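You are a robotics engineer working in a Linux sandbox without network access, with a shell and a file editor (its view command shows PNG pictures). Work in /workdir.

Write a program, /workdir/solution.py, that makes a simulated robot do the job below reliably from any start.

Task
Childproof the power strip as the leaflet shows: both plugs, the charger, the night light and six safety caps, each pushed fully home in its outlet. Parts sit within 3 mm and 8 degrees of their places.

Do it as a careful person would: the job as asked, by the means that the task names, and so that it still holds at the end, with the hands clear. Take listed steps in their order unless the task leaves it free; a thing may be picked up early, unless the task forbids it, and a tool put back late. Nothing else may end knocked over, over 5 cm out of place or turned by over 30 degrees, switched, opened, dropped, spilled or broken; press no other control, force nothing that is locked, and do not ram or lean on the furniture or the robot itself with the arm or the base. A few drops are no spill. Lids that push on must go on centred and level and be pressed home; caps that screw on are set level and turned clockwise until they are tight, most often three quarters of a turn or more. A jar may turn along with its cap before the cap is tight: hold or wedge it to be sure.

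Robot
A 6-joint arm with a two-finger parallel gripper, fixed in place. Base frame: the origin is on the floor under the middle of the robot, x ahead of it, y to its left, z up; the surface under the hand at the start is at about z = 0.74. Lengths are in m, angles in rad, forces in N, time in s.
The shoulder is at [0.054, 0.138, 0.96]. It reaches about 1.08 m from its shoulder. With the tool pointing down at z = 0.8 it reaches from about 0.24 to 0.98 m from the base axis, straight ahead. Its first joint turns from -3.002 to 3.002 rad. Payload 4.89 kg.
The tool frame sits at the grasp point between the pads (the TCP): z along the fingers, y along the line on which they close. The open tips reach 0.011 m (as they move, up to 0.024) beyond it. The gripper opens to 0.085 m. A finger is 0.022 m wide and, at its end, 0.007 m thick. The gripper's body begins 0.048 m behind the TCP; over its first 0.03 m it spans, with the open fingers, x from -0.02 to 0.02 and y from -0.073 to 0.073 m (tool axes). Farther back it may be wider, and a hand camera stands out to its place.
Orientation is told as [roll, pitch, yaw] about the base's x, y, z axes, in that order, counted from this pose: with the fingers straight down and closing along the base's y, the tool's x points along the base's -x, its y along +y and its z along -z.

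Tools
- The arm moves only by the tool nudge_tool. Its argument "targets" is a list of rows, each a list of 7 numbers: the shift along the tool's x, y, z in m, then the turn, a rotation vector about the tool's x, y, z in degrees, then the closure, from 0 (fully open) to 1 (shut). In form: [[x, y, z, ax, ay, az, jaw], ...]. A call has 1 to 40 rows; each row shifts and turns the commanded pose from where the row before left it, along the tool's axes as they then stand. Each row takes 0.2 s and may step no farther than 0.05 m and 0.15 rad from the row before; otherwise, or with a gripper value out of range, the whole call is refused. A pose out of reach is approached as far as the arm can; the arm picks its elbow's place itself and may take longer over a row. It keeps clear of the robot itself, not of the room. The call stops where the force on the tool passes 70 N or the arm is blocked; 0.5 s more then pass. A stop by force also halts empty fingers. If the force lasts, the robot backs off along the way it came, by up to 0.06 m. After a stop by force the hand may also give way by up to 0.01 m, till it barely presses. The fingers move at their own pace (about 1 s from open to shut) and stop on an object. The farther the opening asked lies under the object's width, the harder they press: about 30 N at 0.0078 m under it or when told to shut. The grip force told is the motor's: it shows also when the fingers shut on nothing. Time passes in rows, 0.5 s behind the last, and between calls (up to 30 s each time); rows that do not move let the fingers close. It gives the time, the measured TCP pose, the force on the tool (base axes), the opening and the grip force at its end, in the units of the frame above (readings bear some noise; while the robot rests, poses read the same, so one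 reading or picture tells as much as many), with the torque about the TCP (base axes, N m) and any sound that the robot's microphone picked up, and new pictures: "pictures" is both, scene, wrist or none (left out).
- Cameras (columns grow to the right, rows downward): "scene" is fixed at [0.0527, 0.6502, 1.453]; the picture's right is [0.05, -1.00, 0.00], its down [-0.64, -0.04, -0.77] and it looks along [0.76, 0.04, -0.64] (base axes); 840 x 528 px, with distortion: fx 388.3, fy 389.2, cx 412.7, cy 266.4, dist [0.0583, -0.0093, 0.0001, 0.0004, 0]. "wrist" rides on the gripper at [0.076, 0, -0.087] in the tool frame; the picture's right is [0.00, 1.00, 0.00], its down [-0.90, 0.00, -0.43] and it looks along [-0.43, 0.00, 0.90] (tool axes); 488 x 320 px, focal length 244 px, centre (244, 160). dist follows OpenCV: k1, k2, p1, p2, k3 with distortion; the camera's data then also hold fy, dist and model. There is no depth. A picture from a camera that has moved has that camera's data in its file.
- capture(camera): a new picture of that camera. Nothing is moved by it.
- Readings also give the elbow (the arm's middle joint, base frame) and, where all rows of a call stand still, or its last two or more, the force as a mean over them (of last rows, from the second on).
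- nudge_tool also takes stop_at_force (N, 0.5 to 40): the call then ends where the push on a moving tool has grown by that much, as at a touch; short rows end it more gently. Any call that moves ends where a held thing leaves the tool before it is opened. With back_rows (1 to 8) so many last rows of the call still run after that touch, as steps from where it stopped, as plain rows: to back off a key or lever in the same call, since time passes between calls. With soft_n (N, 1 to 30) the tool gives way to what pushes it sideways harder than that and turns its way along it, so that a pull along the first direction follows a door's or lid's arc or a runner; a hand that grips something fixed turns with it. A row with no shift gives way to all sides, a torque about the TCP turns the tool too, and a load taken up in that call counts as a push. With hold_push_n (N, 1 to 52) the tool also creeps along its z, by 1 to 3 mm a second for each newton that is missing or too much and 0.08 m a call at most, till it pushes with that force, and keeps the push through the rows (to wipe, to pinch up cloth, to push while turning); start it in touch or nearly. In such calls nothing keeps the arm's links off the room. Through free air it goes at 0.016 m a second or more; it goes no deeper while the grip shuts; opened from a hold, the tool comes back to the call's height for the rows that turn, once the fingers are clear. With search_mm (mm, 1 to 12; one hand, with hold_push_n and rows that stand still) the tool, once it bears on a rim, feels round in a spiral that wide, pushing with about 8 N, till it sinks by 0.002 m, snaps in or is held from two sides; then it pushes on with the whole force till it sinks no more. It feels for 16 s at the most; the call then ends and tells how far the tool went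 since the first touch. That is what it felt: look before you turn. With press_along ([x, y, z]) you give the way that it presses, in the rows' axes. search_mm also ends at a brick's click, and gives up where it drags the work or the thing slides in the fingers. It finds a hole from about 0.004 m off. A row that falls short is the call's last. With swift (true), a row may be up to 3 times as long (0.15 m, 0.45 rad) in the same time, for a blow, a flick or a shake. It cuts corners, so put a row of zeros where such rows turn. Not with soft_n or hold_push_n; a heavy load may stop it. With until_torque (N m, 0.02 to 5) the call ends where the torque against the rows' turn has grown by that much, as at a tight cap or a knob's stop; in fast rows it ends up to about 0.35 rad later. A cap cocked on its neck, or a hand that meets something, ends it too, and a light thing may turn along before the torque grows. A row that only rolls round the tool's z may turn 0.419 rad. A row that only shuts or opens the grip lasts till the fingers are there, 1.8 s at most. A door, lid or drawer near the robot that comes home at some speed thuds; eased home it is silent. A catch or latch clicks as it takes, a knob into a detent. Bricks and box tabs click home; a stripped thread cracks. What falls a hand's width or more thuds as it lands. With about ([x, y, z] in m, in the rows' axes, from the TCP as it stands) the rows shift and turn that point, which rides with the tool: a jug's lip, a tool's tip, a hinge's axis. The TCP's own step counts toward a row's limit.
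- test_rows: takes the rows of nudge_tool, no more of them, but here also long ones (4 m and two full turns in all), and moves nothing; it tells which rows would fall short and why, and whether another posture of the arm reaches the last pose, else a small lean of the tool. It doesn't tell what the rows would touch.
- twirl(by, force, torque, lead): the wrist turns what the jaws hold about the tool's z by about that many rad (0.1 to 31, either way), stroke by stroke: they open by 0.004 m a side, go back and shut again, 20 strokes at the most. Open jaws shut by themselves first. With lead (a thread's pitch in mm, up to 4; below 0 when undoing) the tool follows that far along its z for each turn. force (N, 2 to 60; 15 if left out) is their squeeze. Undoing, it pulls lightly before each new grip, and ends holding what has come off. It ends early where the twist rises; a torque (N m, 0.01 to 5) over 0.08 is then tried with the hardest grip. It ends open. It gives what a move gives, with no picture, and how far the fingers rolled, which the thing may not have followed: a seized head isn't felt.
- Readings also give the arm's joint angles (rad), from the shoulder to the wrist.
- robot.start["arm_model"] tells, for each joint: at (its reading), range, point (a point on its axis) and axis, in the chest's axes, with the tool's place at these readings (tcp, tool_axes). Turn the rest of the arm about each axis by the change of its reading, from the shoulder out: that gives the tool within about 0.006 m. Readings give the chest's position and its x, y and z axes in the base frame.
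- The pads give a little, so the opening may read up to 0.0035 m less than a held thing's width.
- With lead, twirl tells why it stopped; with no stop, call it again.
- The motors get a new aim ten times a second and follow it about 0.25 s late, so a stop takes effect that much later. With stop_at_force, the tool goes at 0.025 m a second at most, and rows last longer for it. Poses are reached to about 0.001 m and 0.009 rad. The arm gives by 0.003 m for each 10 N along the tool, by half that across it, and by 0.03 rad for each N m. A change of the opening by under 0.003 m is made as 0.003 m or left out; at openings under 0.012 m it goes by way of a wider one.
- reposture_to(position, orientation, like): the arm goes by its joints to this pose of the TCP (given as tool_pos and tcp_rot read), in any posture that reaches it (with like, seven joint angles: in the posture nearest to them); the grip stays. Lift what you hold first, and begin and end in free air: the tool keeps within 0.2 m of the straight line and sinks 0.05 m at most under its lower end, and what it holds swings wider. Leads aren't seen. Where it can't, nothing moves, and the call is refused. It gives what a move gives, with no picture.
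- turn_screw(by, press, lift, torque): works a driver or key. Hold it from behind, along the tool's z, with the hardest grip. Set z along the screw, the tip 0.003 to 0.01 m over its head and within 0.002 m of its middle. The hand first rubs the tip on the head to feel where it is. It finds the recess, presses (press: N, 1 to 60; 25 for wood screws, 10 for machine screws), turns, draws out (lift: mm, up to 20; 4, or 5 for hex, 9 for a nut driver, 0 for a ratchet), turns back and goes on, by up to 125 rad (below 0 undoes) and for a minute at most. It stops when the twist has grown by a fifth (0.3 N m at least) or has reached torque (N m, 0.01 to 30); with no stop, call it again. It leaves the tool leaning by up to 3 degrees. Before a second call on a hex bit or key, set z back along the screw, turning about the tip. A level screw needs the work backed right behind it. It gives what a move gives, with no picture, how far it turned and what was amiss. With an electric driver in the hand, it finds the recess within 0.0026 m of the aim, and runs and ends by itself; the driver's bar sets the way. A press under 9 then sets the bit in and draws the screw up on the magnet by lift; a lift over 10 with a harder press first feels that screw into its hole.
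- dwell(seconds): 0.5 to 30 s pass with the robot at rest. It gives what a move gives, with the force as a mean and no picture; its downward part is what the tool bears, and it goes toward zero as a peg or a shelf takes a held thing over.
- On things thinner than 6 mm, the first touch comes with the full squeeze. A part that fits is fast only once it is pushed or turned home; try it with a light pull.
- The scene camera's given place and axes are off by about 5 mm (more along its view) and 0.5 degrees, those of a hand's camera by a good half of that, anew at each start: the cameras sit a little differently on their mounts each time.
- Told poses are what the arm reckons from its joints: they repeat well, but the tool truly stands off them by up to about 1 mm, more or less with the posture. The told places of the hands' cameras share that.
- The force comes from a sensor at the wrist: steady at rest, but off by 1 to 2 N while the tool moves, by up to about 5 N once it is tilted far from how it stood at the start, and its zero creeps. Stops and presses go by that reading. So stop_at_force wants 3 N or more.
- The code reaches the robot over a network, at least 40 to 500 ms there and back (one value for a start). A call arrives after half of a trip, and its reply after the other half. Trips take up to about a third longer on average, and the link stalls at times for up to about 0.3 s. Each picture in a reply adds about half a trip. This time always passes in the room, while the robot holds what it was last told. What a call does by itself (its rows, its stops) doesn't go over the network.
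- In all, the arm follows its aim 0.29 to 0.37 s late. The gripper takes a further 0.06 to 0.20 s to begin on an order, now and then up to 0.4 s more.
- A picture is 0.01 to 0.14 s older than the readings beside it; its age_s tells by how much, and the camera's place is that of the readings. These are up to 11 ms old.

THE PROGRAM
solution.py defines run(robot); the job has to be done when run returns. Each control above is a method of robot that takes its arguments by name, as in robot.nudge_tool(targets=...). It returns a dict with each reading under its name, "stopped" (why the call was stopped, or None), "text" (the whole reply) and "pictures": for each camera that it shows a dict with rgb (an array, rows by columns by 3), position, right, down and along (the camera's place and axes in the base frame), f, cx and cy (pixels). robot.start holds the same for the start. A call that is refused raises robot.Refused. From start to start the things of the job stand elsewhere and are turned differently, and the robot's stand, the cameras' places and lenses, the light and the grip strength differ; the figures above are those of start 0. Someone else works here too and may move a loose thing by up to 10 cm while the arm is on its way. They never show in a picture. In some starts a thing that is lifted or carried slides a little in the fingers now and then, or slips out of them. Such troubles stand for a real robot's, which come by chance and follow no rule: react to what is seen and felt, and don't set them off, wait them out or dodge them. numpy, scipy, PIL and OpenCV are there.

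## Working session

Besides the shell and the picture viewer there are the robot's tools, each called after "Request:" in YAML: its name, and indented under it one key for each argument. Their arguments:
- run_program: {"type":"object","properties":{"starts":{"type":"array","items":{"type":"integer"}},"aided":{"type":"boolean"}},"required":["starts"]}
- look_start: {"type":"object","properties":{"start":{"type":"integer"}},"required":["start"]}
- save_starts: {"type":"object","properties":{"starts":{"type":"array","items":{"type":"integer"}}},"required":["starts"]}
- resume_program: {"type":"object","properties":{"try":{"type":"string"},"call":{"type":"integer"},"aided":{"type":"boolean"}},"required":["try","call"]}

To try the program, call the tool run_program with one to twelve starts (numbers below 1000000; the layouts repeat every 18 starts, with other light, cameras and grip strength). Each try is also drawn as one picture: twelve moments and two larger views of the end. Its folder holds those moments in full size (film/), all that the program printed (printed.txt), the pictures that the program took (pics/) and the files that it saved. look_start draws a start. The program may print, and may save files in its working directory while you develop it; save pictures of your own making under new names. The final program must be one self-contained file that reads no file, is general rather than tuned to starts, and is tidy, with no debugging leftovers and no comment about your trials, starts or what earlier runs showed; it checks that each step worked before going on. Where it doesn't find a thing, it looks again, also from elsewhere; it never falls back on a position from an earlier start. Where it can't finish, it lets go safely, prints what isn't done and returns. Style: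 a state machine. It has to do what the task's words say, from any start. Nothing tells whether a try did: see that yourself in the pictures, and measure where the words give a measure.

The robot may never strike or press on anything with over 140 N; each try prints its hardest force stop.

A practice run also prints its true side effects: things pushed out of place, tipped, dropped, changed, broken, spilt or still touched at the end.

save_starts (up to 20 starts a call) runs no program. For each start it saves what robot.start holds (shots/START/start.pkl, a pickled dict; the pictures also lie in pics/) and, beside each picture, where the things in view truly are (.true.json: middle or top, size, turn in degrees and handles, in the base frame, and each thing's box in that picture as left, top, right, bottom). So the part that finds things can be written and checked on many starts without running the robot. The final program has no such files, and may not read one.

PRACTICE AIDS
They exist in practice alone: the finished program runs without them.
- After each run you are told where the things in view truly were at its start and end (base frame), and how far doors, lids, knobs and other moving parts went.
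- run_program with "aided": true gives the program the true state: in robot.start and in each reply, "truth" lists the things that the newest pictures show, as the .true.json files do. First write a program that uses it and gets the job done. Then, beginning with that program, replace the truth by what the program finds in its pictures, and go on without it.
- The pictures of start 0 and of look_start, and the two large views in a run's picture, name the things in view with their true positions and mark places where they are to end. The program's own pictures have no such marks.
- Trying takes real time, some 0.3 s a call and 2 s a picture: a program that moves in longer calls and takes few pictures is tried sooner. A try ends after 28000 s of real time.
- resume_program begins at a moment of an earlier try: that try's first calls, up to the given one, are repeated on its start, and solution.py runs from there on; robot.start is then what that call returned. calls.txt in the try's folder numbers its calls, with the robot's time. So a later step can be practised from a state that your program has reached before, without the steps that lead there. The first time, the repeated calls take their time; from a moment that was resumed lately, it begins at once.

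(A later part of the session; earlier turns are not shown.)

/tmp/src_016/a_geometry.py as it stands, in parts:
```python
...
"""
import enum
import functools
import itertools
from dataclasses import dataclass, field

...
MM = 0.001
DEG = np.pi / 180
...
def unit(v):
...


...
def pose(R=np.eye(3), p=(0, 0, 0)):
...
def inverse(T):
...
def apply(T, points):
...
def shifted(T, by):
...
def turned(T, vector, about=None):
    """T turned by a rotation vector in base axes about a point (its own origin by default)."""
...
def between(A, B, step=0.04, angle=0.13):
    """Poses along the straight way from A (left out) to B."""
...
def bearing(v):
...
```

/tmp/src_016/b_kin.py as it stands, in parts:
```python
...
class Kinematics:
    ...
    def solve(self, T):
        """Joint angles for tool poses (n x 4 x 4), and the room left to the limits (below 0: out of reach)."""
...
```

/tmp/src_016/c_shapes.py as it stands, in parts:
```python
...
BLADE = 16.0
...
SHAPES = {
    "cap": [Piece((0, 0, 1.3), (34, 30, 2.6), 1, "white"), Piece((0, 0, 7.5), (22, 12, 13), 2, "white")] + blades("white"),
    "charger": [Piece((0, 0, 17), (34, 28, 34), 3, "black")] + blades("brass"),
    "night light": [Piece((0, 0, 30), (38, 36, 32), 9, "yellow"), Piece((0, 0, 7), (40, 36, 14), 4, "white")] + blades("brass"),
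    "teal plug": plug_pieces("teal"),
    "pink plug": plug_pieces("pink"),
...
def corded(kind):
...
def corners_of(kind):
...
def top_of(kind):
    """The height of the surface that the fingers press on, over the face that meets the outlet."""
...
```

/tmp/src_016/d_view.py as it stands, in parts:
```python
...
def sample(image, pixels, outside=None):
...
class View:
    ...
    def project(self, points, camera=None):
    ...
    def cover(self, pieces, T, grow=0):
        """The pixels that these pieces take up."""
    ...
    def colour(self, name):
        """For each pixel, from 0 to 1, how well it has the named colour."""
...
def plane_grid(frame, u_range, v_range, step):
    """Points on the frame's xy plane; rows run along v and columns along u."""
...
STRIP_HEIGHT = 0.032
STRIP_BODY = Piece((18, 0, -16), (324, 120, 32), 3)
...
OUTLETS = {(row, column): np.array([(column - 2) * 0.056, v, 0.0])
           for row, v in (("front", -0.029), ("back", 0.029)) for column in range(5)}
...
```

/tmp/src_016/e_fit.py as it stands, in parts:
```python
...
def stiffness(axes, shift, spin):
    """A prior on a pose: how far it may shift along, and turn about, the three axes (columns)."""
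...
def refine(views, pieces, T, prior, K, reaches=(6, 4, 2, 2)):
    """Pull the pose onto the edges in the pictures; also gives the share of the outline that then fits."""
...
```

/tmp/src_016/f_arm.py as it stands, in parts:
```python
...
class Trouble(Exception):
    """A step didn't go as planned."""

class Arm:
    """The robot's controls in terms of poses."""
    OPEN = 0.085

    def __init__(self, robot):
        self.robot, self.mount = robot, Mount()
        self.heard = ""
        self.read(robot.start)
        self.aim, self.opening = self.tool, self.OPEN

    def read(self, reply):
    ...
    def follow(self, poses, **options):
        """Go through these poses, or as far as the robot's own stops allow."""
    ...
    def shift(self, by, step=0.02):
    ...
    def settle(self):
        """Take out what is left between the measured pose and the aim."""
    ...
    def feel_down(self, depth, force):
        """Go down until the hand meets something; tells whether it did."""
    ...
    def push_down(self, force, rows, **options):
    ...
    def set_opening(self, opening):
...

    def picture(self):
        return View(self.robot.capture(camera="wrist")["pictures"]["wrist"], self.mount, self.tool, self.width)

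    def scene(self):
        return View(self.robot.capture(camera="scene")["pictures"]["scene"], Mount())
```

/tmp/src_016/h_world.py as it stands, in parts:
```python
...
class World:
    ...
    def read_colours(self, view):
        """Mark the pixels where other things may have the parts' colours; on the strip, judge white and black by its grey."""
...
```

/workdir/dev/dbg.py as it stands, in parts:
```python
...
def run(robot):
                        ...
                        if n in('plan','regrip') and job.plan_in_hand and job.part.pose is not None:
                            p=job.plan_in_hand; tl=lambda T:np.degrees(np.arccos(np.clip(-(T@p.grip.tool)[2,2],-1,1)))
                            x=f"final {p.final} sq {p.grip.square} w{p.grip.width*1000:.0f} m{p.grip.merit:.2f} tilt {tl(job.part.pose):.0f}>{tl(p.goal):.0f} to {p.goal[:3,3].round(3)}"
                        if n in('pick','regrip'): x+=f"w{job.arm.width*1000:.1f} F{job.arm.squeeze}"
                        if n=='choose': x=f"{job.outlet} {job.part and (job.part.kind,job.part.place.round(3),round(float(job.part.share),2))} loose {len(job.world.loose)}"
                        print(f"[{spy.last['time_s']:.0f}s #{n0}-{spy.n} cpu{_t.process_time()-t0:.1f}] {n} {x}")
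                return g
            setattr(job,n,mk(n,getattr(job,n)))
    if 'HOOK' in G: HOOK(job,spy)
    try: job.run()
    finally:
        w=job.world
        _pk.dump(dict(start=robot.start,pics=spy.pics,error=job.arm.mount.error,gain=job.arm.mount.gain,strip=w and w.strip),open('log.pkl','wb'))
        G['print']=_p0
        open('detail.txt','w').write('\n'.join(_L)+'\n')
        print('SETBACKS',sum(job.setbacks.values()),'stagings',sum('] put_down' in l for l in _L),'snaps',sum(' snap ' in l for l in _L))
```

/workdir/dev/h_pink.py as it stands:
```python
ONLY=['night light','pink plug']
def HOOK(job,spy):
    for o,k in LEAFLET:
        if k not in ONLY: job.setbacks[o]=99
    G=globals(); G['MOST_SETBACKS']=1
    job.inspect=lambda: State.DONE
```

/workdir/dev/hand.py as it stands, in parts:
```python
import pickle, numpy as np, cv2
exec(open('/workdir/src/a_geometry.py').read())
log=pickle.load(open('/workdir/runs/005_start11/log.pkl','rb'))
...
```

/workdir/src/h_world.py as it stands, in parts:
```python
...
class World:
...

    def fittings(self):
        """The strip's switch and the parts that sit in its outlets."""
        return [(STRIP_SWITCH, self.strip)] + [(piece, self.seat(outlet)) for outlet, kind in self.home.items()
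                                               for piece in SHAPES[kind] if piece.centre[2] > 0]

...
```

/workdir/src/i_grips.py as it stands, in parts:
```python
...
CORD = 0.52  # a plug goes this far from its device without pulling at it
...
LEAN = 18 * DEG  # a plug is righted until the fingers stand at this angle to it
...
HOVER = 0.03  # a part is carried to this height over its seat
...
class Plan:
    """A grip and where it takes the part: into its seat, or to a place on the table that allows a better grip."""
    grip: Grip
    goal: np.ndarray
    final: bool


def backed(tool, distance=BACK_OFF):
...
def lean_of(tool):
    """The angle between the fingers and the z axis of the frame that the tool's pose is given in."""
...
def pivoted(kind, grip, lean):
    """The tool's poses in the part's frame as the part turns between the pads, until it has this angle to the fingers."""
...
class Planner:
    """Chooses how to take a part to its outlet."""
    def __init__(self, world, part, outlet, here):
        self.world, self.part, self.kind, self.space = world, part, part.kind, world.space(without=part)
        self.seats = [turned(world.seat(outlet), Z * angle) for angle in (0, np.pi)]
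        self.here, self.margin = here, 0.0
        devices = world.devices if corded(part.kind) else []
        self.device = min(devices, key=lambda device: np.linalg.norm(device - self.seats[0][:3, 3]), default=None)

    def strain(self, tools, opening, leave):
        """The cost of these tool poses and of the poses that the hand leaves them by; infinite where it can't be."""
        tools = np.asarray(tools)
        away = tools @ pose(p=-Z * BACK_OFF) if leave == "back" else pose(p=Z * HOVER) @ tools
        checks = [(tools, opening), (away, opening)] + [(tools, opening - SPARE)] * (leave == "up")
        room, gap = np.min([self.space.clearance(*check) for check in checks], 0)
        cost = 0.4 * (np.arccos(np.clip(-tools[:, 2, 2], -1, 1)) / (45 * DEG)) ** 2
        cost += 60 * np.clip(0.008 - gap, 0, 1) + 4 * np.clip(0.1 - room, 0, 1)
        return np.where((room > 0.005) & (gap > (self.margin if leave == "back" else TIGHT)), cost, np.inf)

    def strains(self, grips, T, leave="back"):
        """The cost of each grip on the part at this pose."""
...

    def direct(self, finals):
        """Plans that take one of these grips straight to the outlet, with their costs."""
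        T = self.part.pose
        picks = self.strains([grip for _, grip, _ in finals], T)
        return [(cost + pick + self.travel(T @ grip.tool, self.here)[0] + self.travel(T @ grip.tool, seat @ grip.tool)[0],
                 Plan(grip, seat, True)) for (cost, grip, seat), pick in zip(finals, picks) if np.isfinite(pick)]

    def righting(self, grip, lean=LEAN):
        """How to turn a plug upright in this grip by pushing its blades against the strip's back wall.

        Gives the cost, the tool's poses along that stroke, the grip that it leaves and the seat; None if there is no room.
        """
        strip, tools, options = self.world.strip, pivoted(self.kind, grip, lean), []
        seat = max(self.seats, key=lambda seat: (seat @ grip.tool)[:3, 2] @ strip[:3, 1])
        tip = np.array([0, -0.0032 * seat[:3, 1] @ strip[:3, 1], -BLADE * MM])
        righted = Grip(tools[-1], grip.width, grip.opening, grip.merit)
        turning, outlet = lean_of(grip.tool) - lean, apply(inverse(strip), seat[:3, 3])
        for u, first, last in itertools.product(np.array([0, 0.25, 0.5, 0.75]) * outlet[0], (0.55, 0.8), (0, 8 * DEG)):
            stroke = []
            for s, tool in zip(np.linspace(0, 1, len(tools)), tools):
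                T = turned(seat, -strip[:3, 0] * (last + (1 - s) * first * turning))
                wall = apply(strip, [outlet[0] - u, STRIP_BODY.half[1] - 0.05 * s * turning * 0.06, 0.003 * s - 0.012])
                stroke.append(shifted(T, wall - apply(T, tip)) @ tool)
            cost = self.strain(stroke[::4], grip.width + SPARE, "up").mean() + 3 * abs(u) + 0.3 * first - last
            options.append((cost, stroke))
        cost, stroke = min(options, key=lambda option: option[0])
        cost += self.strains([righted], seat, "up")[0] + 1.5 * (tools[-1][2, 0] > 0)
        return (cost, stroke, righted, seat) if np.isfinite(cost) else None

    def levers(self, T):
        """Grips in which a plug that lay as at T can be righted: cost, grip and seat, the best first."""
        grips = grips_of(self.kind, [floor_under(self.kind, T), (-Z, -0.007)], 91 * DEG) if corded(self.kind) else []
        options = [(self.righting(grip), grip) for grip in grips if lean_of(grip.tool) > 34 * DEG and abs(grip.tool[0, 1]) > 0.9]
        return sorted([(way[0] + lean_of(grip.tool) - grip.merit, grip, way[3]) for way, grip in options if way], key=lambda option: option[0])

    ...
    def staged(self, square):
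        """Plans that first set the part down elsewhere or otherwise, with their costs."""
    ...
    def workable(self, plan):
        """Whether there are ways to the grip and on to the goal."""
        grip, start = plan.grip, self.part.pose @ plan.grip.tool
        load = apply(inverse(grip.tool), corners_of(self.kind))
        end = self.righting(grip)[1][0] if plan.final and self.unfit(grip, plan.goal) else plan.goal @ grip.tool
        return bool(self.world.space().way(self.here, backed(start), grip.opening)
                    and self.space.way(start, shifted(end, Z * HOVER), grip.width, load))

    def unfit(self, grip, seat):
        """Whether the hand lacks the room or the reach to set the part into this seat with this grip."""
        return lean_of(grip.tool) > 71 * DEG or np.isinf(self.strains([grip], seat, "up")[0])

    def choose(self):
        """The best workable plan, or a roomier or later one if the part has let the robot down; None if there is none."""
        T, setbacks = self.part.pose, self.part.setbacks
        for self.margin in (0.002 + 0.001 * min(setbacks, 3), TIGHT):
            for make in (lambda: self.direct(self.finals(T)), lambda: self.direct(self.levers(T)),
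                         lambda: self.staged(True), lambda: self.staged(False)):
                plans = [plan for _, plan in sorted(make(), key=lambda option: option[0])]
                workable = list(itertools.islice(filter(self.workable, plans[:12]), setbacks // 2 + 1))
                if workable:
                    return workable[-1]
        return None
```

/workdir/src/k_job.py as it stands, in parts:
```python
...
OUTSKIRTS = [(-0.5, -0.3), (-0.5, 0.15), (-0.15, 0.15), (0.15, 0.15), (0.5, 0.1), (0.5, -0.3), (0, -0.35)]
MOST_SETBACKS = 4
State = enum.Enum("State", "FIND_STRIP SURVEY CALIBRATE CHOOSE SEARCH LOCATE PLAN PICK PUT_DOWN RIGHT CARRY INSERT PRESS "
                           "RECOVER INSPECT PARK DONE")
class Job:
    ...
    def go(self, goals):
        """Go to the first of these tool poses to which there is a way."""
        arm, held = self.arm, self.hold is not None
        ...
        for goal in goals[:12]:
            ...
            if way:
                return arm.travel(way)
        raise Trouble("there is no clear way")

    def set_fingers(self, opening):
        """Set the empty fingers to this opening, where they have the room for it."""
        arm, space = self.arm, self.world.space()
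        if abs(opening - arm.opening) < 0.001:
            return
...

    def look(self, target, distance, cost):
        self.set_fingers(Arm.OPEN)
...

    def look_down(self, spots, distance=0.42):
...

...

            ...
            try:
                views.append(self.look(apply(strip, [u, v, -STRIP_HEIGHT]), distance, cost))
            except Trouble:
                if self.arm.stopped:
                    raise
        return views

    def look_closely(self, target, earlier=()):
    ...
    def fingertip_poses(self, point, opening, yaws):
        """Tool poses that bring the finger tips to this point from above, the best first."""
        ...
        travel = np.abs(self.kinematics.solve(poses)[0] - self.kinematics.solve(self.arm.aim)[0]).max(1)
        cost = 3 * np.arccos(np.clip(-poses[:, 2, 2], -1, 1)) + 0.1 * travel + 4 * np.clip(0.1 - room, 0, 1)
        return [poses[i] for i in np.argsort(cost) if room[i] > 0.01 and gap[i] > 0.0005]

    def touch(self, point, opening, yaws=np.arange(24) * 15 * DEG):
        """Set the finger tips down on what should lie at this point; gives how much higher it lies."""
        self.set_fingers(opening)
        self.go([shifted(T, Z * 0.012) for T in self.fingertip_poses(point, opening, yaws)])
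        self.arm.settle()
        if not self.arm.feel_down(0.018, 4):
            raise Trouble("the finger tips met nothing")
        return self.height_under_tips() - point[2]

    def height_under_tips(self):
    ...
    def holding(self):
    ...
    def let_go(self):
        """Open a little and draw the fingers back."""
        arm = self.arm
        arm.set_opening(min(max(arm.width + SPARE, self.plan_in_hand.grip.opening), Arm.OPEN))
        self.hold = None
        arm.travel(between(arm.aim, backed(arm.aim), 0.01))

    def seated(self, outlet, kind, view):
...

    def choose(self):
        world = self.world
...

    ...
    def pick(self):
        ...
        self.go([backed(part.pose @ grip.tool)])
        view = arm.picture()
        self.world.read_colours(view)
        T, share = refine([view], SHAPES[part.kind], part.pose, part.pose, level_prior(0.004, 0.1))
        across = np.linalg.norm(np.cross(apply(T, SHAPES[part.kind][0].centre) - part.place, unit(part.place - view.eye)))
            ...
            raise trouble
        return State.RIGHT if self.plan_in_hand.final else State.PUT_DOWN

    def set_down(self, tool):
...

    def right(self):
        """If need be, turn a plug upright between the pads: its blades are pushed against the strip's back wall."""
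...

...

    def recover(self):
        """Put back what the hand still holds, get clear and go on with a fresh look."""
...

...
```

View /tmp/a.png

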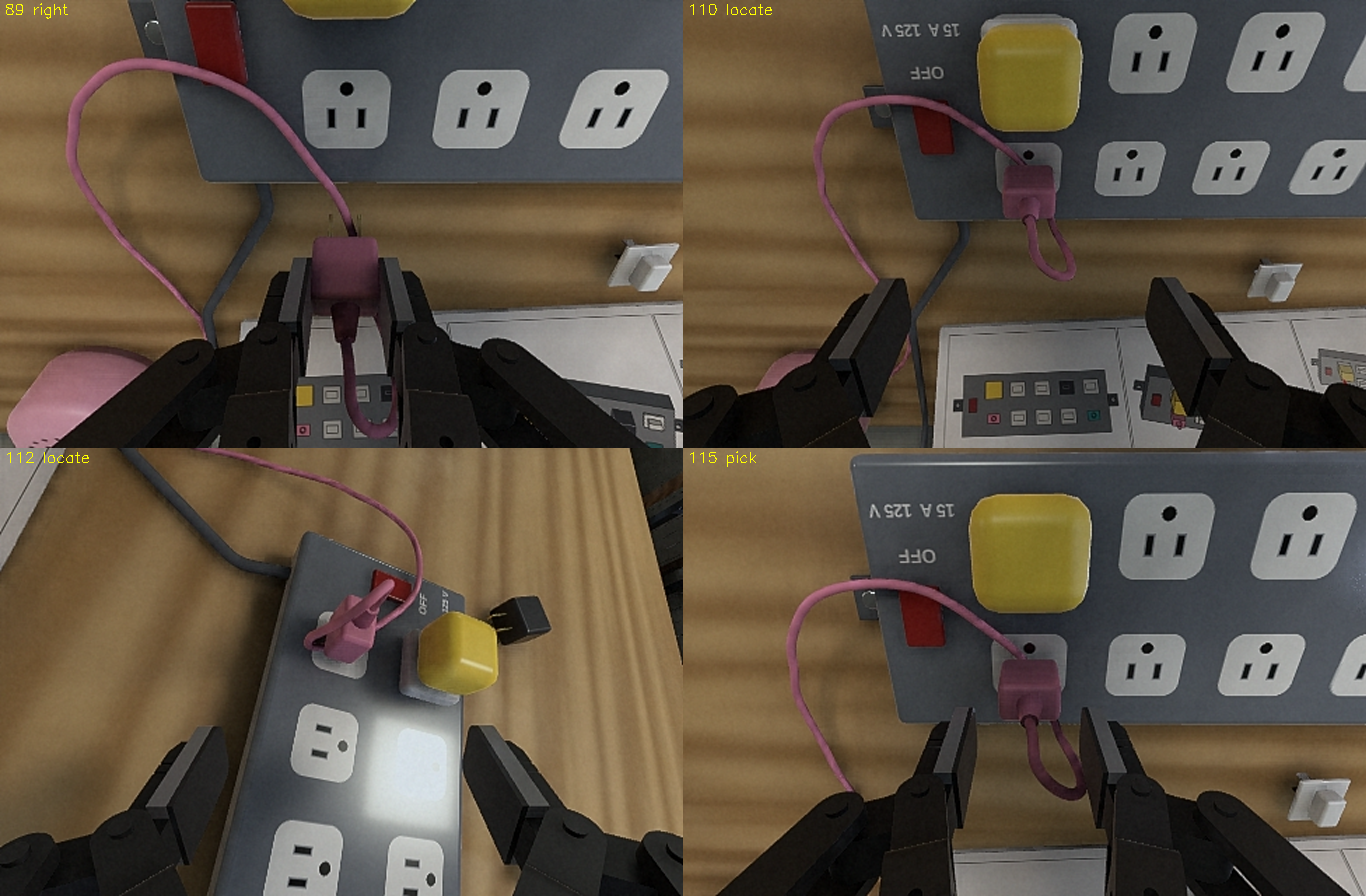

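```bash
cd /workdir
grep -h "left the tool" runs/01[4-7]*/detail.txt runs/01[4-7]*/printed.txt | cut -c1-220 | head; grep -n "left the tool" -B12 -A3 runs/016_start23/detail.txt | cut -c1-180 | head -50
```

```text
     #151 FNone tips [-271.5 -183.1   33. ] f[0.7, -0.1, 1.0] w0.0  stopped in row 6: the held thing left the tool; e is now the measured one
carry: a move fell short: stopped in row 6: the held thing left the tool; e is now the measured one
     #355 FNone fing [150.6 -41.6 -57.5] f[-1.1, -1.5, 0.5] w27.9  stopped in row 10: the held thing left the tool; e is now the measured on
regrip: a move fell short: stopped in row 10: the held thing left the tool; e is now the measured one
     #343 FNone fing [ 162.3 -101.7  -56.5] f[2.1, 0.8, 0.7] w9.5  stopped in row 1: the held thing left the tool; e is now the measured one
     #113 FNone fing [254.9  -4.3 -57.1] f[1.5, -0.6, 0.3] w29.6  stopped in row 4: the held thing left the tool; e is now the measured one
     #356 FNone fing [ 0.4 -1.1 11.7] f[2.5, -2.6, -3.7] w14.1  stopped in row 2: the held thing left the tool; e is now the measured one
press: a move fell short: stopped in row 2: the held thing left the tool; e is now the measured one
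     #400 FNone tips [ 26.9 -16.4  17.1] f[2.2, 2.6, -1.8] w6.7  stopped in row 27: the held thing left the tool; e is now the measured on
recover: a move fell short: stopped in row 27: the held thing left the tool; e is now the measured one
180-     #332 refine pick share 0.84 tips moved 1.4 turn 1.2
181-[684s #329-336 cpu0.1] pick w26.5 F25.7
182-[697s #336-338 cpu0.1] carry 
183-     #342 F9 tips [ -0.7  -0.2 -10.4] f[1.7, 0.2, 0.5] w26.0  stopped in row 3: it sank and bears again, or is held from two sides; e i
184-        mean force: [0.67, 1.16, 3.5] | the tool went since the first touch: [0.0003, -0.0004, -0.0052]
185-     #343 F22 tips [ -0.4  -0.3 -15.9] f[0.3, -0.8, 19.6] w26.0 snap 
186-     #344 F2 tips [ -0.3  -0.4 -15.9] f[1.9, 0.2, 2.0] w26.0  
187-[711s #338-346 cpu0.0] insert 
188-     #352 FNone fing [ 0.3 -1.6  9.8] f[3.4, -2.0, 0.7] w13.7  stopped in row 4: force; 
189-     #353 F5 fing [-0.4 -0.3  8.1] f[4.2, -3.0, 3.8] w14.1  
190-     #354 F38 fing [ 1.2  0.3 -0.3] f[-2.2, -7.9, 37.5] w15.1  
191-     #355 F5 fing [0.9 0.4 0.2] f[5.1, -4.0, 5.8] w11.5  
192:     #356 FNone fing [ 0.4 -1.1 11.7] f[2.5, -2.6, -3.7] w14.1  stopped in row 2: the held thing left the tool; e is now the measured one
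193-[728s #346-356 cpu0.1] press 
194:press: a move fell short: stopped in row 2: the held thing left the tool; e is now the measured one
195-[728s #356-356 cpu0.0] recover 
196-[728s #356-356 cpu0.0] choose ('back', 4) ('pink plug', array([0.731, 0.386, 0.786]), 0.88) loose 2
197-   #361 recognise pink plug n2 share 0.68 at [0.72  0.398 0.786] tilt 90.0 err [-1.9  3.   1.3] yaw -82.1 truetilt 2
--
216-[802s #384-384 cpu0.0] choose ('back', 4) ('pink plug', array([0.731, 0.386, 0.786]), 0.85) loose 2
217-   #389 recognise pink plug n2 share 0.84 at [0.741 0.375 0.786] tilt 90.0 err [0.2 1.1 0.5] yaw -82.2 truetilt 90
218-[810s #384-389 cpu0.9] locate 
219-[810s #389-389 cpu0.7] plan final True sq True w18 m0.47 tilt 55>35 to [0.731 0.386 0.772]
220-     #392 refine pick share 0.83 tips moved 0.6 turn 0.4
221-[828s #389-396 cpu0.3] pick w18.9 F24.5
222-[837s #396-397 cpu0.1] carry 
223-     #398 FNone tips [0.7 0.1 7.5] f[1.5, 1.0, -2.2] w18.5  stopped in row 2: force; 
224-     #399 F9 tips [ 2.5 -0.1  2.5] f[0.9, 2.2, 4.6] w18.1  
225-        mean force: [-0.18, 0.65, 4.87] | the tool went since the first touch: [0.0012, -0.0021, -0.0049]
226-[856s #397-399 cpu0.0] insert 
227-insert: the pink plug's blades don't find the slots
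228:     #400 FNone tips [ 26.9 -16.4  17.1] f[2.2, 2.6, -1.8] w6.7  stopped in row 27: the held thing left the tool; e is now the measured on
229-[863s #399-400 cpu0.0] recover 
230:recover: a move fell short: stopped in row 27: the held thing left the tool; e is now the measured one
231-[863s #400-400 cpu0.0] recover 
232-[863s #400-400 cpu0.0] choose ('back', 4) ('pink plug', array([0.731, 0.385, 0.786]), 0.86) loose 2
233-[888s #400-416 cpu0.9] search 
--
259-[996s #458-458 cpu0.1] plan final True sq True w26 m0.13 tilt 50>40 to [0.572 0.544 0.772]
260-     #461 refine pick share 0.90 tips moved 0.8 turn 0.9
261-[1012s #458-465 cpu0.1] pick w26.0 F26.0
262-[1020s #465-466 cpu0.1] carry 
263-     #470 F9 tips [ 1.2 -0.3 -9.1] f[-0.8, 0.3, -0.2] w26.0  stopped in row 3: it sank and bears again, or is held from two sides; e i
264-        mean force: [-2.09, -0.64, 4.94] | the tool went since the first touch: [-0.0009, -0.0007, -0.0099]
265-     #471 F22 tips [  1.4  -0.  -15. ] f[-3.0, -1.2, 19.4] w26.0 snap 
266-     #472 F2 tips [  1.3  -0.1 -15. ] f[-0.9, 1.2, 2.2] w26.0  
267-[1034s #466-474 cpu0.0] insert 
268-     #479 FNone fing [-0.   0.3  0.1] f[0.5, 1.0, -0.1] w13.2  stopped in row 7: force; 
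269-     #480 F5 fing [0.2 0.1 0. ] f[-0.9, 0.0, 5.1] w12.8  
270-     #481 F38 fing [ 0.5  0.2 -0.2] f[-7.5, -5.9, 39.2] w14.1  
```

```bash
cd /workdir && grep -n "night light" -A32 runs/016_start2/detail.txt | cut -c1-200 | head -75
```

```text
119:[411s #209-209 cpu0.0] choose ('front', 4) ('night light', array([0.848, 0.143, 0.763]), 0.86) loose 4
120:   #214 recognise night light n2 share 0.85 at [0.875 0.144 0.759] tilt 90.2 err [0.6 0.8 0.5] yaw 0.2 truetilt 90
121-[420s #209-214 cpu0.7] locate 
122-[420s #214-214 cpu0.2] plan final True sq True w38 m1.04 tilt 45>45 to [0.797 0.38  0.772]
123-     #217 refine pick share 0.76 tips moved 3.5 turn 0.5
124-[432s #214-220 cpu0.1] pick w38.1 F22.9
125-[440s #220-221 cpu0.1] carry 
126-     #223 F9 tips [ 0.2  1.3 -0.3] f[-1.8, -1.3, 7.9] w38.1  
127-        mean force: [0.61, -0.7, 8.18] | the tool went since the first touch: [0.0006, 0.0009, -0.0011]
128-[460s #221-223 cpu0.0] insert 
129:insert: the night light's blades don't find the slots
130-     #225 FNone tips [ 232.5 -101.    -8. ] f[-0.3, -1.7, 2.7] w38.1  stopped in row 5: force; 
131-     #226 F1.5 tips [ 233.2 -100.9   -7.9] f[-0.8, -1.6, 0.8] w38.1  
132-[475s #223-228 cpu0.1] recover 
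133:[475s #228-228 cpu0.0] choose ('front', 4) ('night light', array([0.844, 0.142, 0.764]), 0.86) loose 4
134:   #234 recognise night light n2 share 0.84 at [0.877 0.144 0.759] tilt 90.3 err [ 0.9 -0.2  0.7] yaw -0.1 truetilt 90
135-[484s #228-234 cpu0.6] locate 
136-[484s #234-234 cpu0.1] plan final True sq True w38 m1.04 tilt 45>45 to [0.797 0.38  0.772]
137-     #237 refine pick share 0.78 tips moved 2.3 turn 0.5
138-[499s #234-241 cpu0.1] pick w38.1 F23.6
139-[507s #241-242 cpu0.1] carry 
140-     #245 F9 tips [ 0.6  0.3 -0.2] f[2.0, 1.4, 9.2] w38.1  
141-        mean force: [0.55, -1.09, 8.2] | the tool went since the first touch: [-0.0003, -0.0011, -0.0002]
142-[527s #242-245 cpu0.0] insert 
143:insert: the night light's blades don't find the slots
144-     #247 FNone tips [235.6 -96.8  -8.6] f[-0.1, -1.6, 2.1] w38.1  stopped in row 5: force; 
145-     #248 F1.5 tips [235.4 -96.9  -8. ] f[-0.6, -1.4, 0.9] w38.1  
146-[542s #245-250 cpu0.1] recover 
147:[542s #250-250 cpu0.0] choose ('front', 4) ('night light', array([0.848, 0.143, 0.764]), 0.89) loose 4
148:   #256 recognise night light n2 share 0.76 at [0.878 0.143 0.759] tilt 90.4 err [1.5 0.3 0.7] yaw 0.1 truetilt 90
149-[552s #250-256 cpu0.6] locate 
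150-[552s #256-256 cpu0.2] plan final True sq True w38 m1.04 tilt 45>45 to [0.797 0.38  0.772]
151-     #259 refine pick share 0.77 tips moved 2.5 turn 1.5
152-[563s #256-261 cpu0.1] pick w38.1 F23.8
153-[571s #261-262 cpu0.1] carry 
154-     #264 F9 tips [ -0.2  -0.4 -10.4] f[0.8, -0.4, 1.5] w38.1  stopped in row 3: it sank and bears again, or is held from two sides; e i
155-        mean force: [-0.1, -1.47, 5.51] | the tool went since the first touch: [-0.0001, 0.0003, -0.0054]
156-     #265 F22 tips [  0.2  -0.4 -15.9] f[-1.3, -0.9, 18.2] w38.1 snap 
157-     #266 F2 tips [  0.2  -0.4 -15.8] f[1.2, -0.2, 1.8] w38.1  
158-[583s #262-268 cpu0.0] insert 
159-     #273 FNone fing [-0.1  0.2  0.4] f[0.5, 0.2, 0.8] w0.0  stopped in row 7: force; 
160-     #274 F5 fing [-0.1  0.4  0.4] f[-0.8, -0.4, 5.8] w0.0  
161-     #275 F38 fing [0.  0.4 0.2] f[-9.7, -3.1, 38.2] w0.0  
162-     #276 F5 fing [-0.   0.2  0.3] f[-0.9, -0.1, 4.3] w0.0  
163-[600s #268-277 cpu0.1] press 
164-[600s #277-277 cpu0.0] choose ('front', 1) ('charger', array([0.803, 0.257, 0.756]), 0.96) loose 3
165-   #282 recognise charger n2 share 0.86 at [0.818 0.263 0.755] tilt 90.0 err [1.4 0.4 0.7] yaw 0.2 truetilt 90
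166-[607s #277-282 cpu0.6] locate 
167-[607s #282-282 cpu0.2] plan final True sq True w34 m0.96 tilt 50>40 to [0.678 0.499 0.772]
168-     #285 refine pick share 0.78 tips moved 1.0 turn 0.2
169-[618s #282-288 cpu0.1] pick w33.9 F24.3
170-[630s #288-290 cpu0.1] carry 
171-     #292 F9 tips [  0.3  -0.7 -10.7] f[0.5, -0.7, 1.9] w33.9  stopped in row 3: it sank and bears again, or is held from two sides; e i
172-        mean force: [-0.88, -1.6, 6.02] | the tool went since the first touch: [-0.0002, -0.0001, -0.0052]
173-     #293 F22 tips [  0.   -0.2 -16.4] f[-1.9, -1.0, 14.9] w33.9 snap 
174-     #294 F2 tips [ -0.   -0.3 -16.4] f[0.7, -0.3, 1.7] w33.9  
175-[642s #290-296 cpu0.0] insert 
176-     #300 FNone fing [ 0.5 -0.   0.3] f[0.4, 0.5, 1.0] w0.0  stopped in row 7: force; 
177-     #301 F5 fing [ 0.4 -0.1  0.3] f[-1.1, -0.5, 6.4] w0.0  
178-     #302 F38 fing [-0.   0.   0.1] f[-8.8, -5.1, 38.8] w0.0  
179-     #303 F5 fing [ 0.2 -0.1  0.3] f[-0.9, -0.3, 4.6] w0.0  
180-[658s #296-304 cpu0.1] press 
```

```bash
cd /workdir && python3 - <<'EOF'
p='src/i_grips.py'; s=open(p).read()
a=s.index('    def righting(self'); b=s.index('    def levers(self')
s=s[:a]+'''    def righting(self, grip):
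        """How to turn a plug upright in this grip by pushing its blades against the strip's back wall.

        Gives the cost, the tool's poses along that stroke, the grip that it leaves and the seat; None if there is no room.
        """
        strip, tools, options = self.world.strip, pivoted(self.kind, grip, LEAN), []
        seat = max(self.seats, key=lambda seat: (seat @ grip.tool)[:3, 2] @ strip[:3, 1])
        tip = np.array([0, -0.0032 * seat[:3, 1] @ strip[:3, 1], -BLADE * MM])
        righted, turning = replace(grip, tool=tools[-1]), lean_of(grip.tool) - LEAN
        give = 0.002 + 0.004 * turning
        for along, first, last in itertools.product((1, 0.75, 0.5, 0.25), (0.55, 0.8), (0, 8 * DEG)):
            stroke = []
            for s, tool in zip(np.linspace(0, 1, len(tools)), tools):
                T = turned(seat, -strip[:3, 0] * (last + (1 - s) * first * turning))
                wall = apply(strip, [along * OUTLETS[self.outlet][0], STRIP_BODY.half[1] - s * give, 0.003 * s - 0.012])
                stroke.append(shifted(T, wall - apply(T, tip)) @ tool)
            options.append((self.strain(stroke[::4], grip.opening, "up").mean() + 0.3 * (1 - along + first) - last, stroke))
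        cost, stroke = min(options, key=lambda option: option[0])
        cost += self.strains([righted], seat, "up")[0] + 1.5 * (tools[-1][2, 0] > 0)
        return (cost, stroke, righted, seat) if np.isfinite(cost) else None

'''+s[b:]
s=s.replace('''        self.here, self.margin = here, 0.0
        devices = world.devices if corded(part.kind) else []
        self.device = min(devices, key=lambda device: np.linalg.norm(device - self.seats[0][:3, 3]), default=None)
''','''        self.outlet, self.here, self.margin = outlet, here, 0.0
        self.device = world.device_for(outlet) if corded(part.kind) else None
''')
s=s.replace('''    """A grip and where it takes the part: into its seat, or to a place on the table that allows a better grip."""
    grip: Grip
    goal: np.ndarray
    final: bool
''','''    """A grip and where it takes the part: into its seat, or to a place on the table that allows a better grip."""
    grip: Grip
    goal: np.ndarray
    final: bool
    upright: bool = True  # if not, the part has to be turned between the pads on its way
''')
s=s.replace('''    def direct(self, finals):
        """Plans that take one of these grips straight to the outlet, with their costs."""
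        T = self.part.pose
''','''    def direct(self, upright):
        """Plans that go to the outlet in one grip, with their costs."""
        T = self.part.pose
        finals = self.finals(T) if upright else self.levers(T)
''')
s=s.replace("Plan(grip, seat, True))","Plan(grip, seat, True, upright))")
s=s.replace('''        end = self.righting(grip)[1][0] if plan.final and self.unfit(grip, plan.goal) else plan.goal @ grip.tool
''','''        end = plan.goal @ grip.tool if plan.upright else self.righting(grip)[1][0]
''')
a=s.index('    def unfit(self'); b=s.index('    def choose(self')
s=s[:a]+s[b:]
s=s.replace('''        T, setbacks = self.part.pose, self.part.setbacks
''','''        setbacks = self.part.setbacks
''')
s=s.replace('''            for make in (lambda: self.direct(self.finals(T)), lambda: self.direct(self.levers(T)),
                         lambda: self.staged(True), lambda: self.staged(False)):
                plans = [plan for _, plan in sorted(make(), key=lambda option: option[0])]
''','''            for make, plain in itertools.product((self.direct, self.staged), (True, False)):
                plans = [plan for _, plan in sorted(make(plain), key=lambda option: option[0])]
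''')
s=s.replace("cost = 0.4 * (np.arccos(np.clip(-tools[:, 2, 2], -1, 1)) / (45 * DEG)) ** 2","cost = 0.4 * (lean_of(tools) / (45 * DEG)) ** 2")
open(p,'w').write(s)

p='src/a_geometry.py'; s=open(p).read()
s=s.replace("import dataclass, field","import dataclass, field, replace")
open(p,'w').write(s)

p='src/h_world.py'; s=open(p).read()
s=s.replace('''    def fittings(self):''','''    def device_for(self, outlet):
        """Where the device stands whose plug goes into this outlet; None if no device was seen."""
        return min(self.devices, key=lambda device: np.linalg.norm(device - self.seat(outlet)[:3, 3]), default=None)

    def fittings(self):''')
open(p,'w').write(s)

p='src/k_job.py'; s=open(p).read()
s=s.replace("PUT_DOWN RIGHT CARRY","PUT_DOWN LEAD RIGHT CARRY")
s=s.replace('''        return State.RIGHT if self.plan_in_hand.final else State.PUT_DOWN
''','''        if not self.plan_in_hand.final:
            return State.PUT_DOWN
        return State.LEAD if corded(part.kind) else State.CARRY
''')
s=s.replace('''        arm = self.arm
        self.go([shifted(tool, Z * 0.012)])
        if arm.feel_down(0.0135, 4):
''','''        arm = self.arm
        under = self.world.floor - apply(tool @ self.hold, corners_of(self.kind))[:, 2].min()
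        self.go([shifted(tool, Z * (0.012 + max(under, 0)))])
        if arm.feel_down(0.0135, 4):
''')
a=s.index('    def right(self'); b=s.index('    def recover(self')
s=s[:a]+'''    def lead_by(self, u, v):
        """Take a plug to this place along and across the strip, if the arm gets there; it leans back as far as its reach demands."""
        plan, point = self.plan_in_hand, apply(self.world.strip, [u, v, 0.06])
        T = pose((plan.goal @ plan.grip.tool)[:3, :3], point)
        tools = [turned(T, np.cross(T[:3, 2], -Z) * (1 - np.arange(1) .sum()) * 0) for _ in range(1)]
        upright = turned(T, unit(np.cross(T[:3, 2], -Z)) * lean_of(T))
        axis = np.cross(unit((point - self.kinematics.origin) * [1, 1, 0]), Z)
        tools = [turned(upright, axis * lean * DEG) for lean in range(20, 61, 10)]
        with contextlib.suppress(NoWay):
            self.go([T for T, room in zip(tools, self.kinematics.solve(tools)[1]) if room > 0.02])

    def lead(self):
        """Take a plug round the end of the strip, so that its cord isn't laid over the outlets."""
        u, v, _ = apply(inverse(self.world.strip), self.arm.tool[:3, 3])
        end = STRIP_BODY.centre[0] + np.sign(OUTLETS[self.outlet][0]) * (STRIP_BODY.half[0] + 0.06)
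        if v < STRIP_BODY.half[1]:
            if abs(u) < abs(end):
                self.lead_by(end, v)
            self.lead_by(end, BEHIND)
        return State.CARRY if self.plan_in_hand.upright else State.RIGHT

    def right(self):
        """Turn a plug upright between the pads: its blades are pushed against the strip's back wall."""
        arm, plan, back = self.arm, self.plan_in_hand, self.world.strip[:3, 1]
        planner = Planner(self.world, self.part, self.outlet, arm.aim)
        for _ in range(4):
            way = planner.righting(plan.grip)
            if way is None:
                break
            _, stroke, righted, plan.goal = way
            self.go([shifted(stroke[0], 0.006 * back)])
            arm.follow(between(arm.aim, stroke[0]) + stroke[1:], stop_at_force=28)
            arm.shift(0.01 * back)
            arm.shift(0.03 * Z)
            T = arm.tool @ inverse(righted.tool)
            pivoting = stiffness(T[:3, :3], [0.0005, 0.005, 0.005], [0.3, 0.01, 0.01])
            T, share = refine([self.picture()], SHAPES[self.kind], T, T, pivoting, (14, 9, 6, 4, 2, 2))
            if share < 0.35 or not self.holding():
                break
            self.hold = inverse(arm.tool) @ T
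            plan.grip = replace(plan.grip, tool=inverse(self.hold))
            if lean_of(plan.grip.tool) < LEAN + 9 * DEG and np.isfinite(planner.strains([plan.grip], plan.goal, "up")[0]):
                return State.CARRY
        raise Trouble(f"the {self.kind} can't be turned upright")

    def cord_in_the_way(self):
        """Bring a plug behind its outlet and look whether its cord lies there."""
        plan, strip = self.plan_in_hand, self.world.strip
        with contextlib.suppress(NoWay):
            self.go([shifted(plan.goal, Z * HOVER + back * strip[:3, 1]) @ inverse(self.hold) for back in (0.05, 0.035, 0.02)])
        view = self.picture()
        cord = view.colour(SHAPES[self.kind][0].colour) * ~view.cover(SHAPES[self.kind], self.arm.tool @ self.hold, 5)
        face = plane_grid(plan.goal, (-0.015, 0.015), (-0.012, 0.012), MM)
        return sample(np.float32(cord), view.project(face), 0.0).mean() > 0.03

    def draw_cord(self):
        """Draw a plug's cord out straight behind the strip, and come back."""
        device, outlet = self.world.device_for(self.outlet), OUTLETS[self.outlet]
        if device is not None:
            u, v, _ = apply(inverse(self.world.strip), device)
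            self.lead_by(u - np.sign(outlet[0]) * np.sqrt(max((CORD - 0.05) ** 2 - (v - BEHIND) ** 2, 0)), BEHIND)
            self.lead_by(outlet[0], BEHIND)

    def carry(self):
        if corded(self.kind) and (self.cord_in_the_way() or self.part.setbacks > 0):
            self.draw_cord()
        self.go([shifted(self.plan_in_hand.goal, Z * HOVER) @ inverse(self.hold)])
        if not self.holding():
            raise Trouble(f"the {self.kind} has left the fingers")
        return State.INSERT

    def proud(self):
        """How far the held part stands over its seat."""
        return (self.arm.tool @ self.hold)[2, 3] - self.plan_in_hand.goal[2, 3]

    def find_slots(self):
        """Try the blades at points round the aim, then feel round in a spiral; tells whether they went in."""
        arm = self.arm
        over = shifted(self.plan_in_hand.goal, Z * (BLADE + 3) * MM) @ inverse(self.hold)
        arm.follow(between(arm.aim, over, 0.006), stop_at_force=6)
        arm.settle()
        for offset in TRIES:
            arm.follow([shifted(arm.aim, Z * max(over[2, 3] - arm.aim[2, 3], 0)), shifted(over, offset)])
            arm.feel_down(0.011, 4)
            if self.proud() < 0.011:
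                return True
        arm.follow([shifted(arm.aim, Z * 0.003), over])
        arm.push_down(9, 3, search_mm=4)
        return self.proud() < 0.011

    def insert(self):
        arm, seat = self.arm, self.plan_in_hand.goal
        arm.heard = ""
        if not (self.find_slots() and self.holding()):
            raise Trouble(f"the {self.kind}'s blades don't find the slots")
        arm.push_down(9, 3, search_mm=2)
        arm.push_down(22, 6)
        arm.push_down(2, 5)
        home = "snap" in arm.heard and abs(self.proud()) < 0.003
        self.part.pose, self.part.place = seat, apply(seat, SHAPES[self.kind][0].centre)
        self.let_go()
        return self.finish_part() if home and corded(self.kind) else State.PRESS

    def press(self):
        """Press the part home with the finger tips; on a plug they stand either side of the cord."""
        arm, seat = self.arm, self.world.seat(self.outlet)
        point = apply(seat, Z * top_of(self.kind))
        if corded(self.kind):
            proud = self.touch(point, 0.013, bearing(seat[:3, 1]) + np.array([0, np.pi]), coming=0.04)
        else:
            proud = self.touch(point, 0.0)
        for force in (38, 50):
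            if proud < 0.012:
                arm.push_down(force, 6)
                proud = self.height_under_tips() - point[2]
            if proud < 0.0012 or "snap" in arm.heard:
                break
        if corded(self.kind):
            arm.follow([shifted(arm.aim, Z * 0.004)])
            arm.set_opening(0.03)
        arm.shift(Z * 0.02)
        if not (abs(proud) < 0.0012 or "snap" in arm.heard and abs(proud) < 0.005):
            raise Trouble(f"the {self.kind} stands {proud / MM:.1f} mm proud")
        return self.finish_part()

    def finish_part(self):
        self.world.loose = [part for part in self.world.loose if part is not self.part]
        self.world.home[self.outlet], self.part = self.kind, None
        return State.CHOOSE

'''+s[b:]
s=s.replace('''        tools = [turned(T, np.cross(T[:3, 2], -Z) * (1 - np.arange(1) .sum()) * 0) for _ in range(1)]
''','')
s=s.replace('''    def touch(self, point, opening, yaws=np.arange(24) * 15 * DEG):
        """Set the finger tips down on what should lie at this point; gives how much higher it lies."""
        self.set_fingers(opening)
        self.go([shifted(T, Z * 0.012) for T in self.fingertip_poses(point, opening, yaws)])
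        self.arm.settle()
        if not self.arm.feel_down(0.018, 4):
''','''    def touch(self, point, opening, yaws=np.arange(24) * 15 * DEG, coming=0.0):
        """Set the finger tips down on what should lie at this point; gives how much higher it lies.

        They may come with a wider opening, which they keep until they are just over it.
        """
        self.set_fingers(max(coming, opening))
        self.go([shifted(T, Z * 0.014) for T in self.fingertip_poses(point, opening, yaws)])
        self.arm.set_opening(opening)
        self.arm.settle()
        if not self.arm.feel_down(0.02, 4):
''')
s=s.replace('''        raise Trouble("there is no clear way")''','''        raise NoWay("there is no clear way")''')
s=s.replace('''    def look(self, target, distance, cost):''','''    def picture(self):
        view = self.arm.picture()
        self.world.read_colours(view)
        return view

    def look(self, target, distance, cost):''')
s=s.replace('''        view = arm.picture()
        self.world.read_colours(view)
        T, share = refine([view], SHAPES[part.kind]''','''        view = self.picture()
        T, share = refine([view], SHAPES[part.kind]''')
s=s.replace('''            try:
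                views.append(self.look(apply(strip, [u, v, -STRIP_HEIGHT]), distance, cost))
            except Trouble:
                if self.arm.stopped:
                    raise
''','''            with contextlib.suppress(NoWay):
                views.append(self.look(apply(strip, [u, v, -STRIP_HEIGHT]), distance, cost))
''')
s=s.replace('''MOST_SETBACKS = 4
''','''BEHIND = 0.1  # a plug is led along this line behind the strip
TRIES = sorted((0.0011 * np.array([x, y, 0]) for x in range(-2, 3) for y in range(-2, 3) if abs(x * y) < 4), key=np.linalg.norm)
MOST_SETBACKS = 4
''')
s=s.replace("3 * np.arccos(np.clip(-poses[:, 2, 2], -1, 1))","3 * lean_of(poses)")
s=s.replace('''        if abs(opening - arm.opening) < 0.001:''','''        if abs(opening - arm.opening) < 0.003:''')
open(p,'w').write(s)

p='src/a_geometry.py'; s=open(p).read()
s=s.replace("import enum\n","import contextlib\nimport enum\n")
open(p,'w').write(s)

p='src/f_arm.py'; s=open(p).read()
s=s.replace('''class Arm:
''','''class NoWay(Trouble):
    """A move wasn't begun, for want of room or reach."""


class Arm:
''')
open(p,'w').write(s)
p='dev/dbg.py'; s=open(p).read()
s=s.replace("    if 'HOOK' in G:","""    _c0=job.cord_in_the_way
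    def _c():
        r=_c0(); print(f'     #{spy.n} cord in the way {r}'); return r
    job.cord_in_the_way=_c
    if 'HOOK' in G:""")
open(p,'w').write(s)
EOF
sed -i 's/job.inspect=lambda: State.DONE/job.inspect=lambda: State.PARK/; s/ONLY=.*/ONLY=["night light","pink plug","teal plug"]/' dev/h_pink.py
./mk.sh dev/dbg.py dev/h_pink.py
```

```text
1881 solution.py
```

Request:
run_program:
  starts: [0,3,2,14]
  aided: true

```text
start 0: the program ran to its end; ended at 510 s after 244 calls; force stops 0; side effects: none; picture: runs/018_start0/film.png
truly, at the start (base frame, m): safety cap middle [0.411, 0.441, 0.755], turned -123.0 degrees; safety cap middle [0.638, 0.365, 0.755], turned -164.0 degrees; safety cap middle [0.6, 0.612, 0.755], turned 137.0 degrees; safety cap middle [0.592, 0.701, 0.755], turned -38.0 degrees; safety cap middle [0.774, 0.624, 0.755], turned -131.0 degrees; safety cap middle [0.544, 0.441, 0.755], turned 164.0 degrees; phone charger middle [0.784, 0.255, 0.754], turned -19.0 degrees; night light middle [0.832, 0.178, 0.758], turned -32.0 degrees; baby monitor plug middle [0.651, 0.736, 0.749], turned -138.0 degrees; sound machine plug middle [0.975, 0.352, 0.749], turned 51.0 degrees
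truly, at the end (base frame, m): safety cap middle [0.411, 0.441, 0.755], turned -123.0 degrees; safety cap middle [0.638, 0.365, 0.755], turned -164.0 degrees; safety cap middle [0.6, 0.612, 0.755], turned 137.0 degrees; safety cap middle [0.559, 0.685, 0.755], turned -79.0 degrees; safety cap middle [0.774, 0.624, 0.755], turned -131.0 degrees; safety cap middle [0.544, 0.441, 0.755], turned 164.0 degrees; phone charger middle [0.784, 0.255, 0.754], turned -19.0 degrees; night light middle [0.795, 0.38, 0.787], turned 135.0 degrees; baby monitor plug middle [0.678, 0.58, 0.784], turned 135.0 degrees; sound machine plug middle [0.836, 0.421, 0.784], turned 135.0 degrees; cap holder middle [0.484, 0.668, 0.75], turned -58.0 degrees
#244 Not done: cap in the back row, outlet 2; cap in the back row, outlet 3; cap in the back row, outlet 4; cap in the front row, outlet 1; cap in the front row, out
SETBACKS 693 stagings 2 snaps 3

start 3: the program ran to its end; ended at 623 s after 296 calls; force stops 1, the hardest at 70 N; side effects: none; picture: runs/018_start3/film.png
truly, at the start (base frame, m): safety cap middle [0.483, 0.42, 0.755], turned 107.0 degrees; safety cap middle [0.895, 0.493, 0.755], turned 149.0 degrees; safety cap middle [0.803, 0.583, 0.755], turned -49.0 degrees; safety cap middle [0.45, 0.63, 0.755], turned 29.0 degrees; safety cap middle [0.684, 0.413, 0.755], turned -138.0 degrees; safety cap middle [0.669, 0.622, 0.755], turned 139.0 degrees; phone charger middle [0.928, 0.208, 0.754], turned -45.0 degrees; night light middle [0.858, 0.13, 0.758], turned -82.0 degrees; baby monitor plug middle [0.726, 0.655, 0.749], turned -98.0 degrees; sound machine plug middle [1.058, 0.32, 0.749], turned 39.0 degrees
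truly, at the end (base frame, m): safety cap middle [0.483, 0.42, 0.755], turned 107.0 degrees; safety cap middle [0.895, 0.493, 0.755], turned 149.0 degrees; safety cap middle [0.803, 0.583, 0.755], turned -49.0 degrees; safety cap middle [0.45, 0.63, 0.755], turned 29.0 degrees; safety cap middle [0.684, 0.413, 0.755], turned -138.0 degrees; safety cap middle [0.661, 0.616, 0.751], turned 137.0 degrees; phone charger middle [0.928, 0.208, 0.754], turned -45.0 degrees; night light middle [0.866, 0.31, 0.787], turned 135.0 degrees; baby monitor plug middle [0.749, 0.509, 0.784], turned 135.0 degrees; sound machine plug middle [0.907, 0.351, 0.784], turned 135.0 degrees; cap holder middle [0.59, 0.591, 0.75], turned -45.0 degrees
#296 Not done: cap in the back row, outlet 2; cap in the back row, outlet 3; cap in the back row, outlet 4; cap in the front row, outlet 1; cap in the front row, out
SETBACKS 693 stagings 3 snaps 3

start 2: the program ran to its end; ended at 514 s after 258 calls; force stops 0; side effects: none; picture: runs/018_start2/film.png
truly, at the start (base frame, m): safety cap middle [0.367, 0.619, 0.755], turned -104.0 degrees; safety cap middle [0.578, 0.569, 0.751], turned 50.0 degrees; safety cap middle [0.562, 0.441, 0.755], turned -67.0 degrees; safety cap middle [0.626, 0.801, 0.755], turned 116.0 degrees; safety cap middle [0.502, 0.467, 0.755], turned 118.0 degrees; safety cap middle [0.697, 0.314, 0.755], turned 23.0 degrees; phone charger middle [0.809, 0.258, 0.754], turned -60.0 degrees; night light middle [0.859, 0.143, 0.758], turned -89.0 degrees; baby monitor plug middle [0.692, 0.659, 0.749], turned -114.0 degrees; sound machine plug middle [1.02, 0.282, 0.749], turned 54.0 degrees
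truly, at the end (base frame, m): safety cap middle [0.367, 0.619, 0.755], turned -104.0 degrees; safety cap middle [0.578, 0.569, 0.751], turned 50.0 degrees; safety cap middle [0.562, 0.441, 0.755], turned -67.0 degrees; safety cap middle [0.627, 0.755, 0.755], turned 122.0 degrees; safety cap middle [0.502, 0.467, 0.755], turned 118.0 degrees; safety cap middle [0.697, 0.314, 0.755], turned 23.0 degrees; phone charger middle [0.809, 0.258, 0.754], turned -60.0 degrees; night light middle [0.796, 0.38, 0.787], turned 135.0 degrees; baby monitor plug middle [0.678, 0.579, 0.784], turned 135.0 degrees; sound machine plug middle [0.837, 0.421, 0.784], turned 135.0 degrees; cap holder middle [0.52, 0.661, 0.75], turned -45.0 degrees
#258 Not done: cap in the back row, outlet 2; cap in the back row, outlet 3; cap in the back row, outlet 4; cap in the front row, outlet 1; cap in the front row, out
SETBACKS 693 stagings 1 snaps 3

start 14: the program ran to its end; ended at 455 s after 229 calls; force stops 0; side effects: none; picture: runs/018_start14/film.png
truly, at the start (base frame, m): safety cap middle [0.423, 0.369, 0.755], turned 40.0 degrees; safety cap middle [0.508, 0.362, 0.755], turned 2.0 degrees; safety cap middle [0.658, 0.257, 0.755], turned 167.0 degrees; safety cap middle [0.69, 0.539, 0.755], turned 125.0 degrees; safety cap middle [0.596, 0.683, 0.755], turned 83.0 degrees; safety cap middle [0.336, 0.528, 0.755], turned 171.0 degrees; phone charger middle [0.829, 0.097, 0.754], turned -4.0 degrees; night light middle [0.956, 0.038, 0.758], turned -48.0 degrees; baby monitor plug middle [0.597, 0.604, 0.749], turned -131.0 degrees; sound machine plug middle [1.047, 0.252, 0.749], turned 27.0 degrees; cap holder middle [0.527, 0.543, 0.75],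 turned -40.0 degrees
truly, at the end (base frame, m): safety cap middle [0.423, 0.369, 0.755], turned 40.0 degrees; safety cap middle [0.508, 0.362, 0.755], turned 2.0 degrees; safety cap middle [0.658, 0.257, 0.755], turned 167.0 degrees; safety cap middle [0.69, 0.539, 0.755], turned 125.0 degrees; safety cap middle [0.606, 0.65, 0.755], turned 114.0 degrees; safety cap middle [0.336, 0.528, 0.755], turned 171.0 degrees; phone charger middle [0.829, 0.097, 0.754], turned -4.0 degrees; night light middle [0.796, 0.238, 0.787], turned 135.0 degrees; baby monitor plug middle [0.678, 0.438, 0.784], turned 135.0 degrees; sound machine plug middle [0.837, 0.279, 0.784], turned 136.0 degrees
#229 Not done: cap in the back row, outlet 2; cap in the back row, outlet 3; cap in the back row, outlet 4; cap in the front row, outlet 1; cap in the front row, out
SETBACKS 693 stagings 1 snaps 3
```

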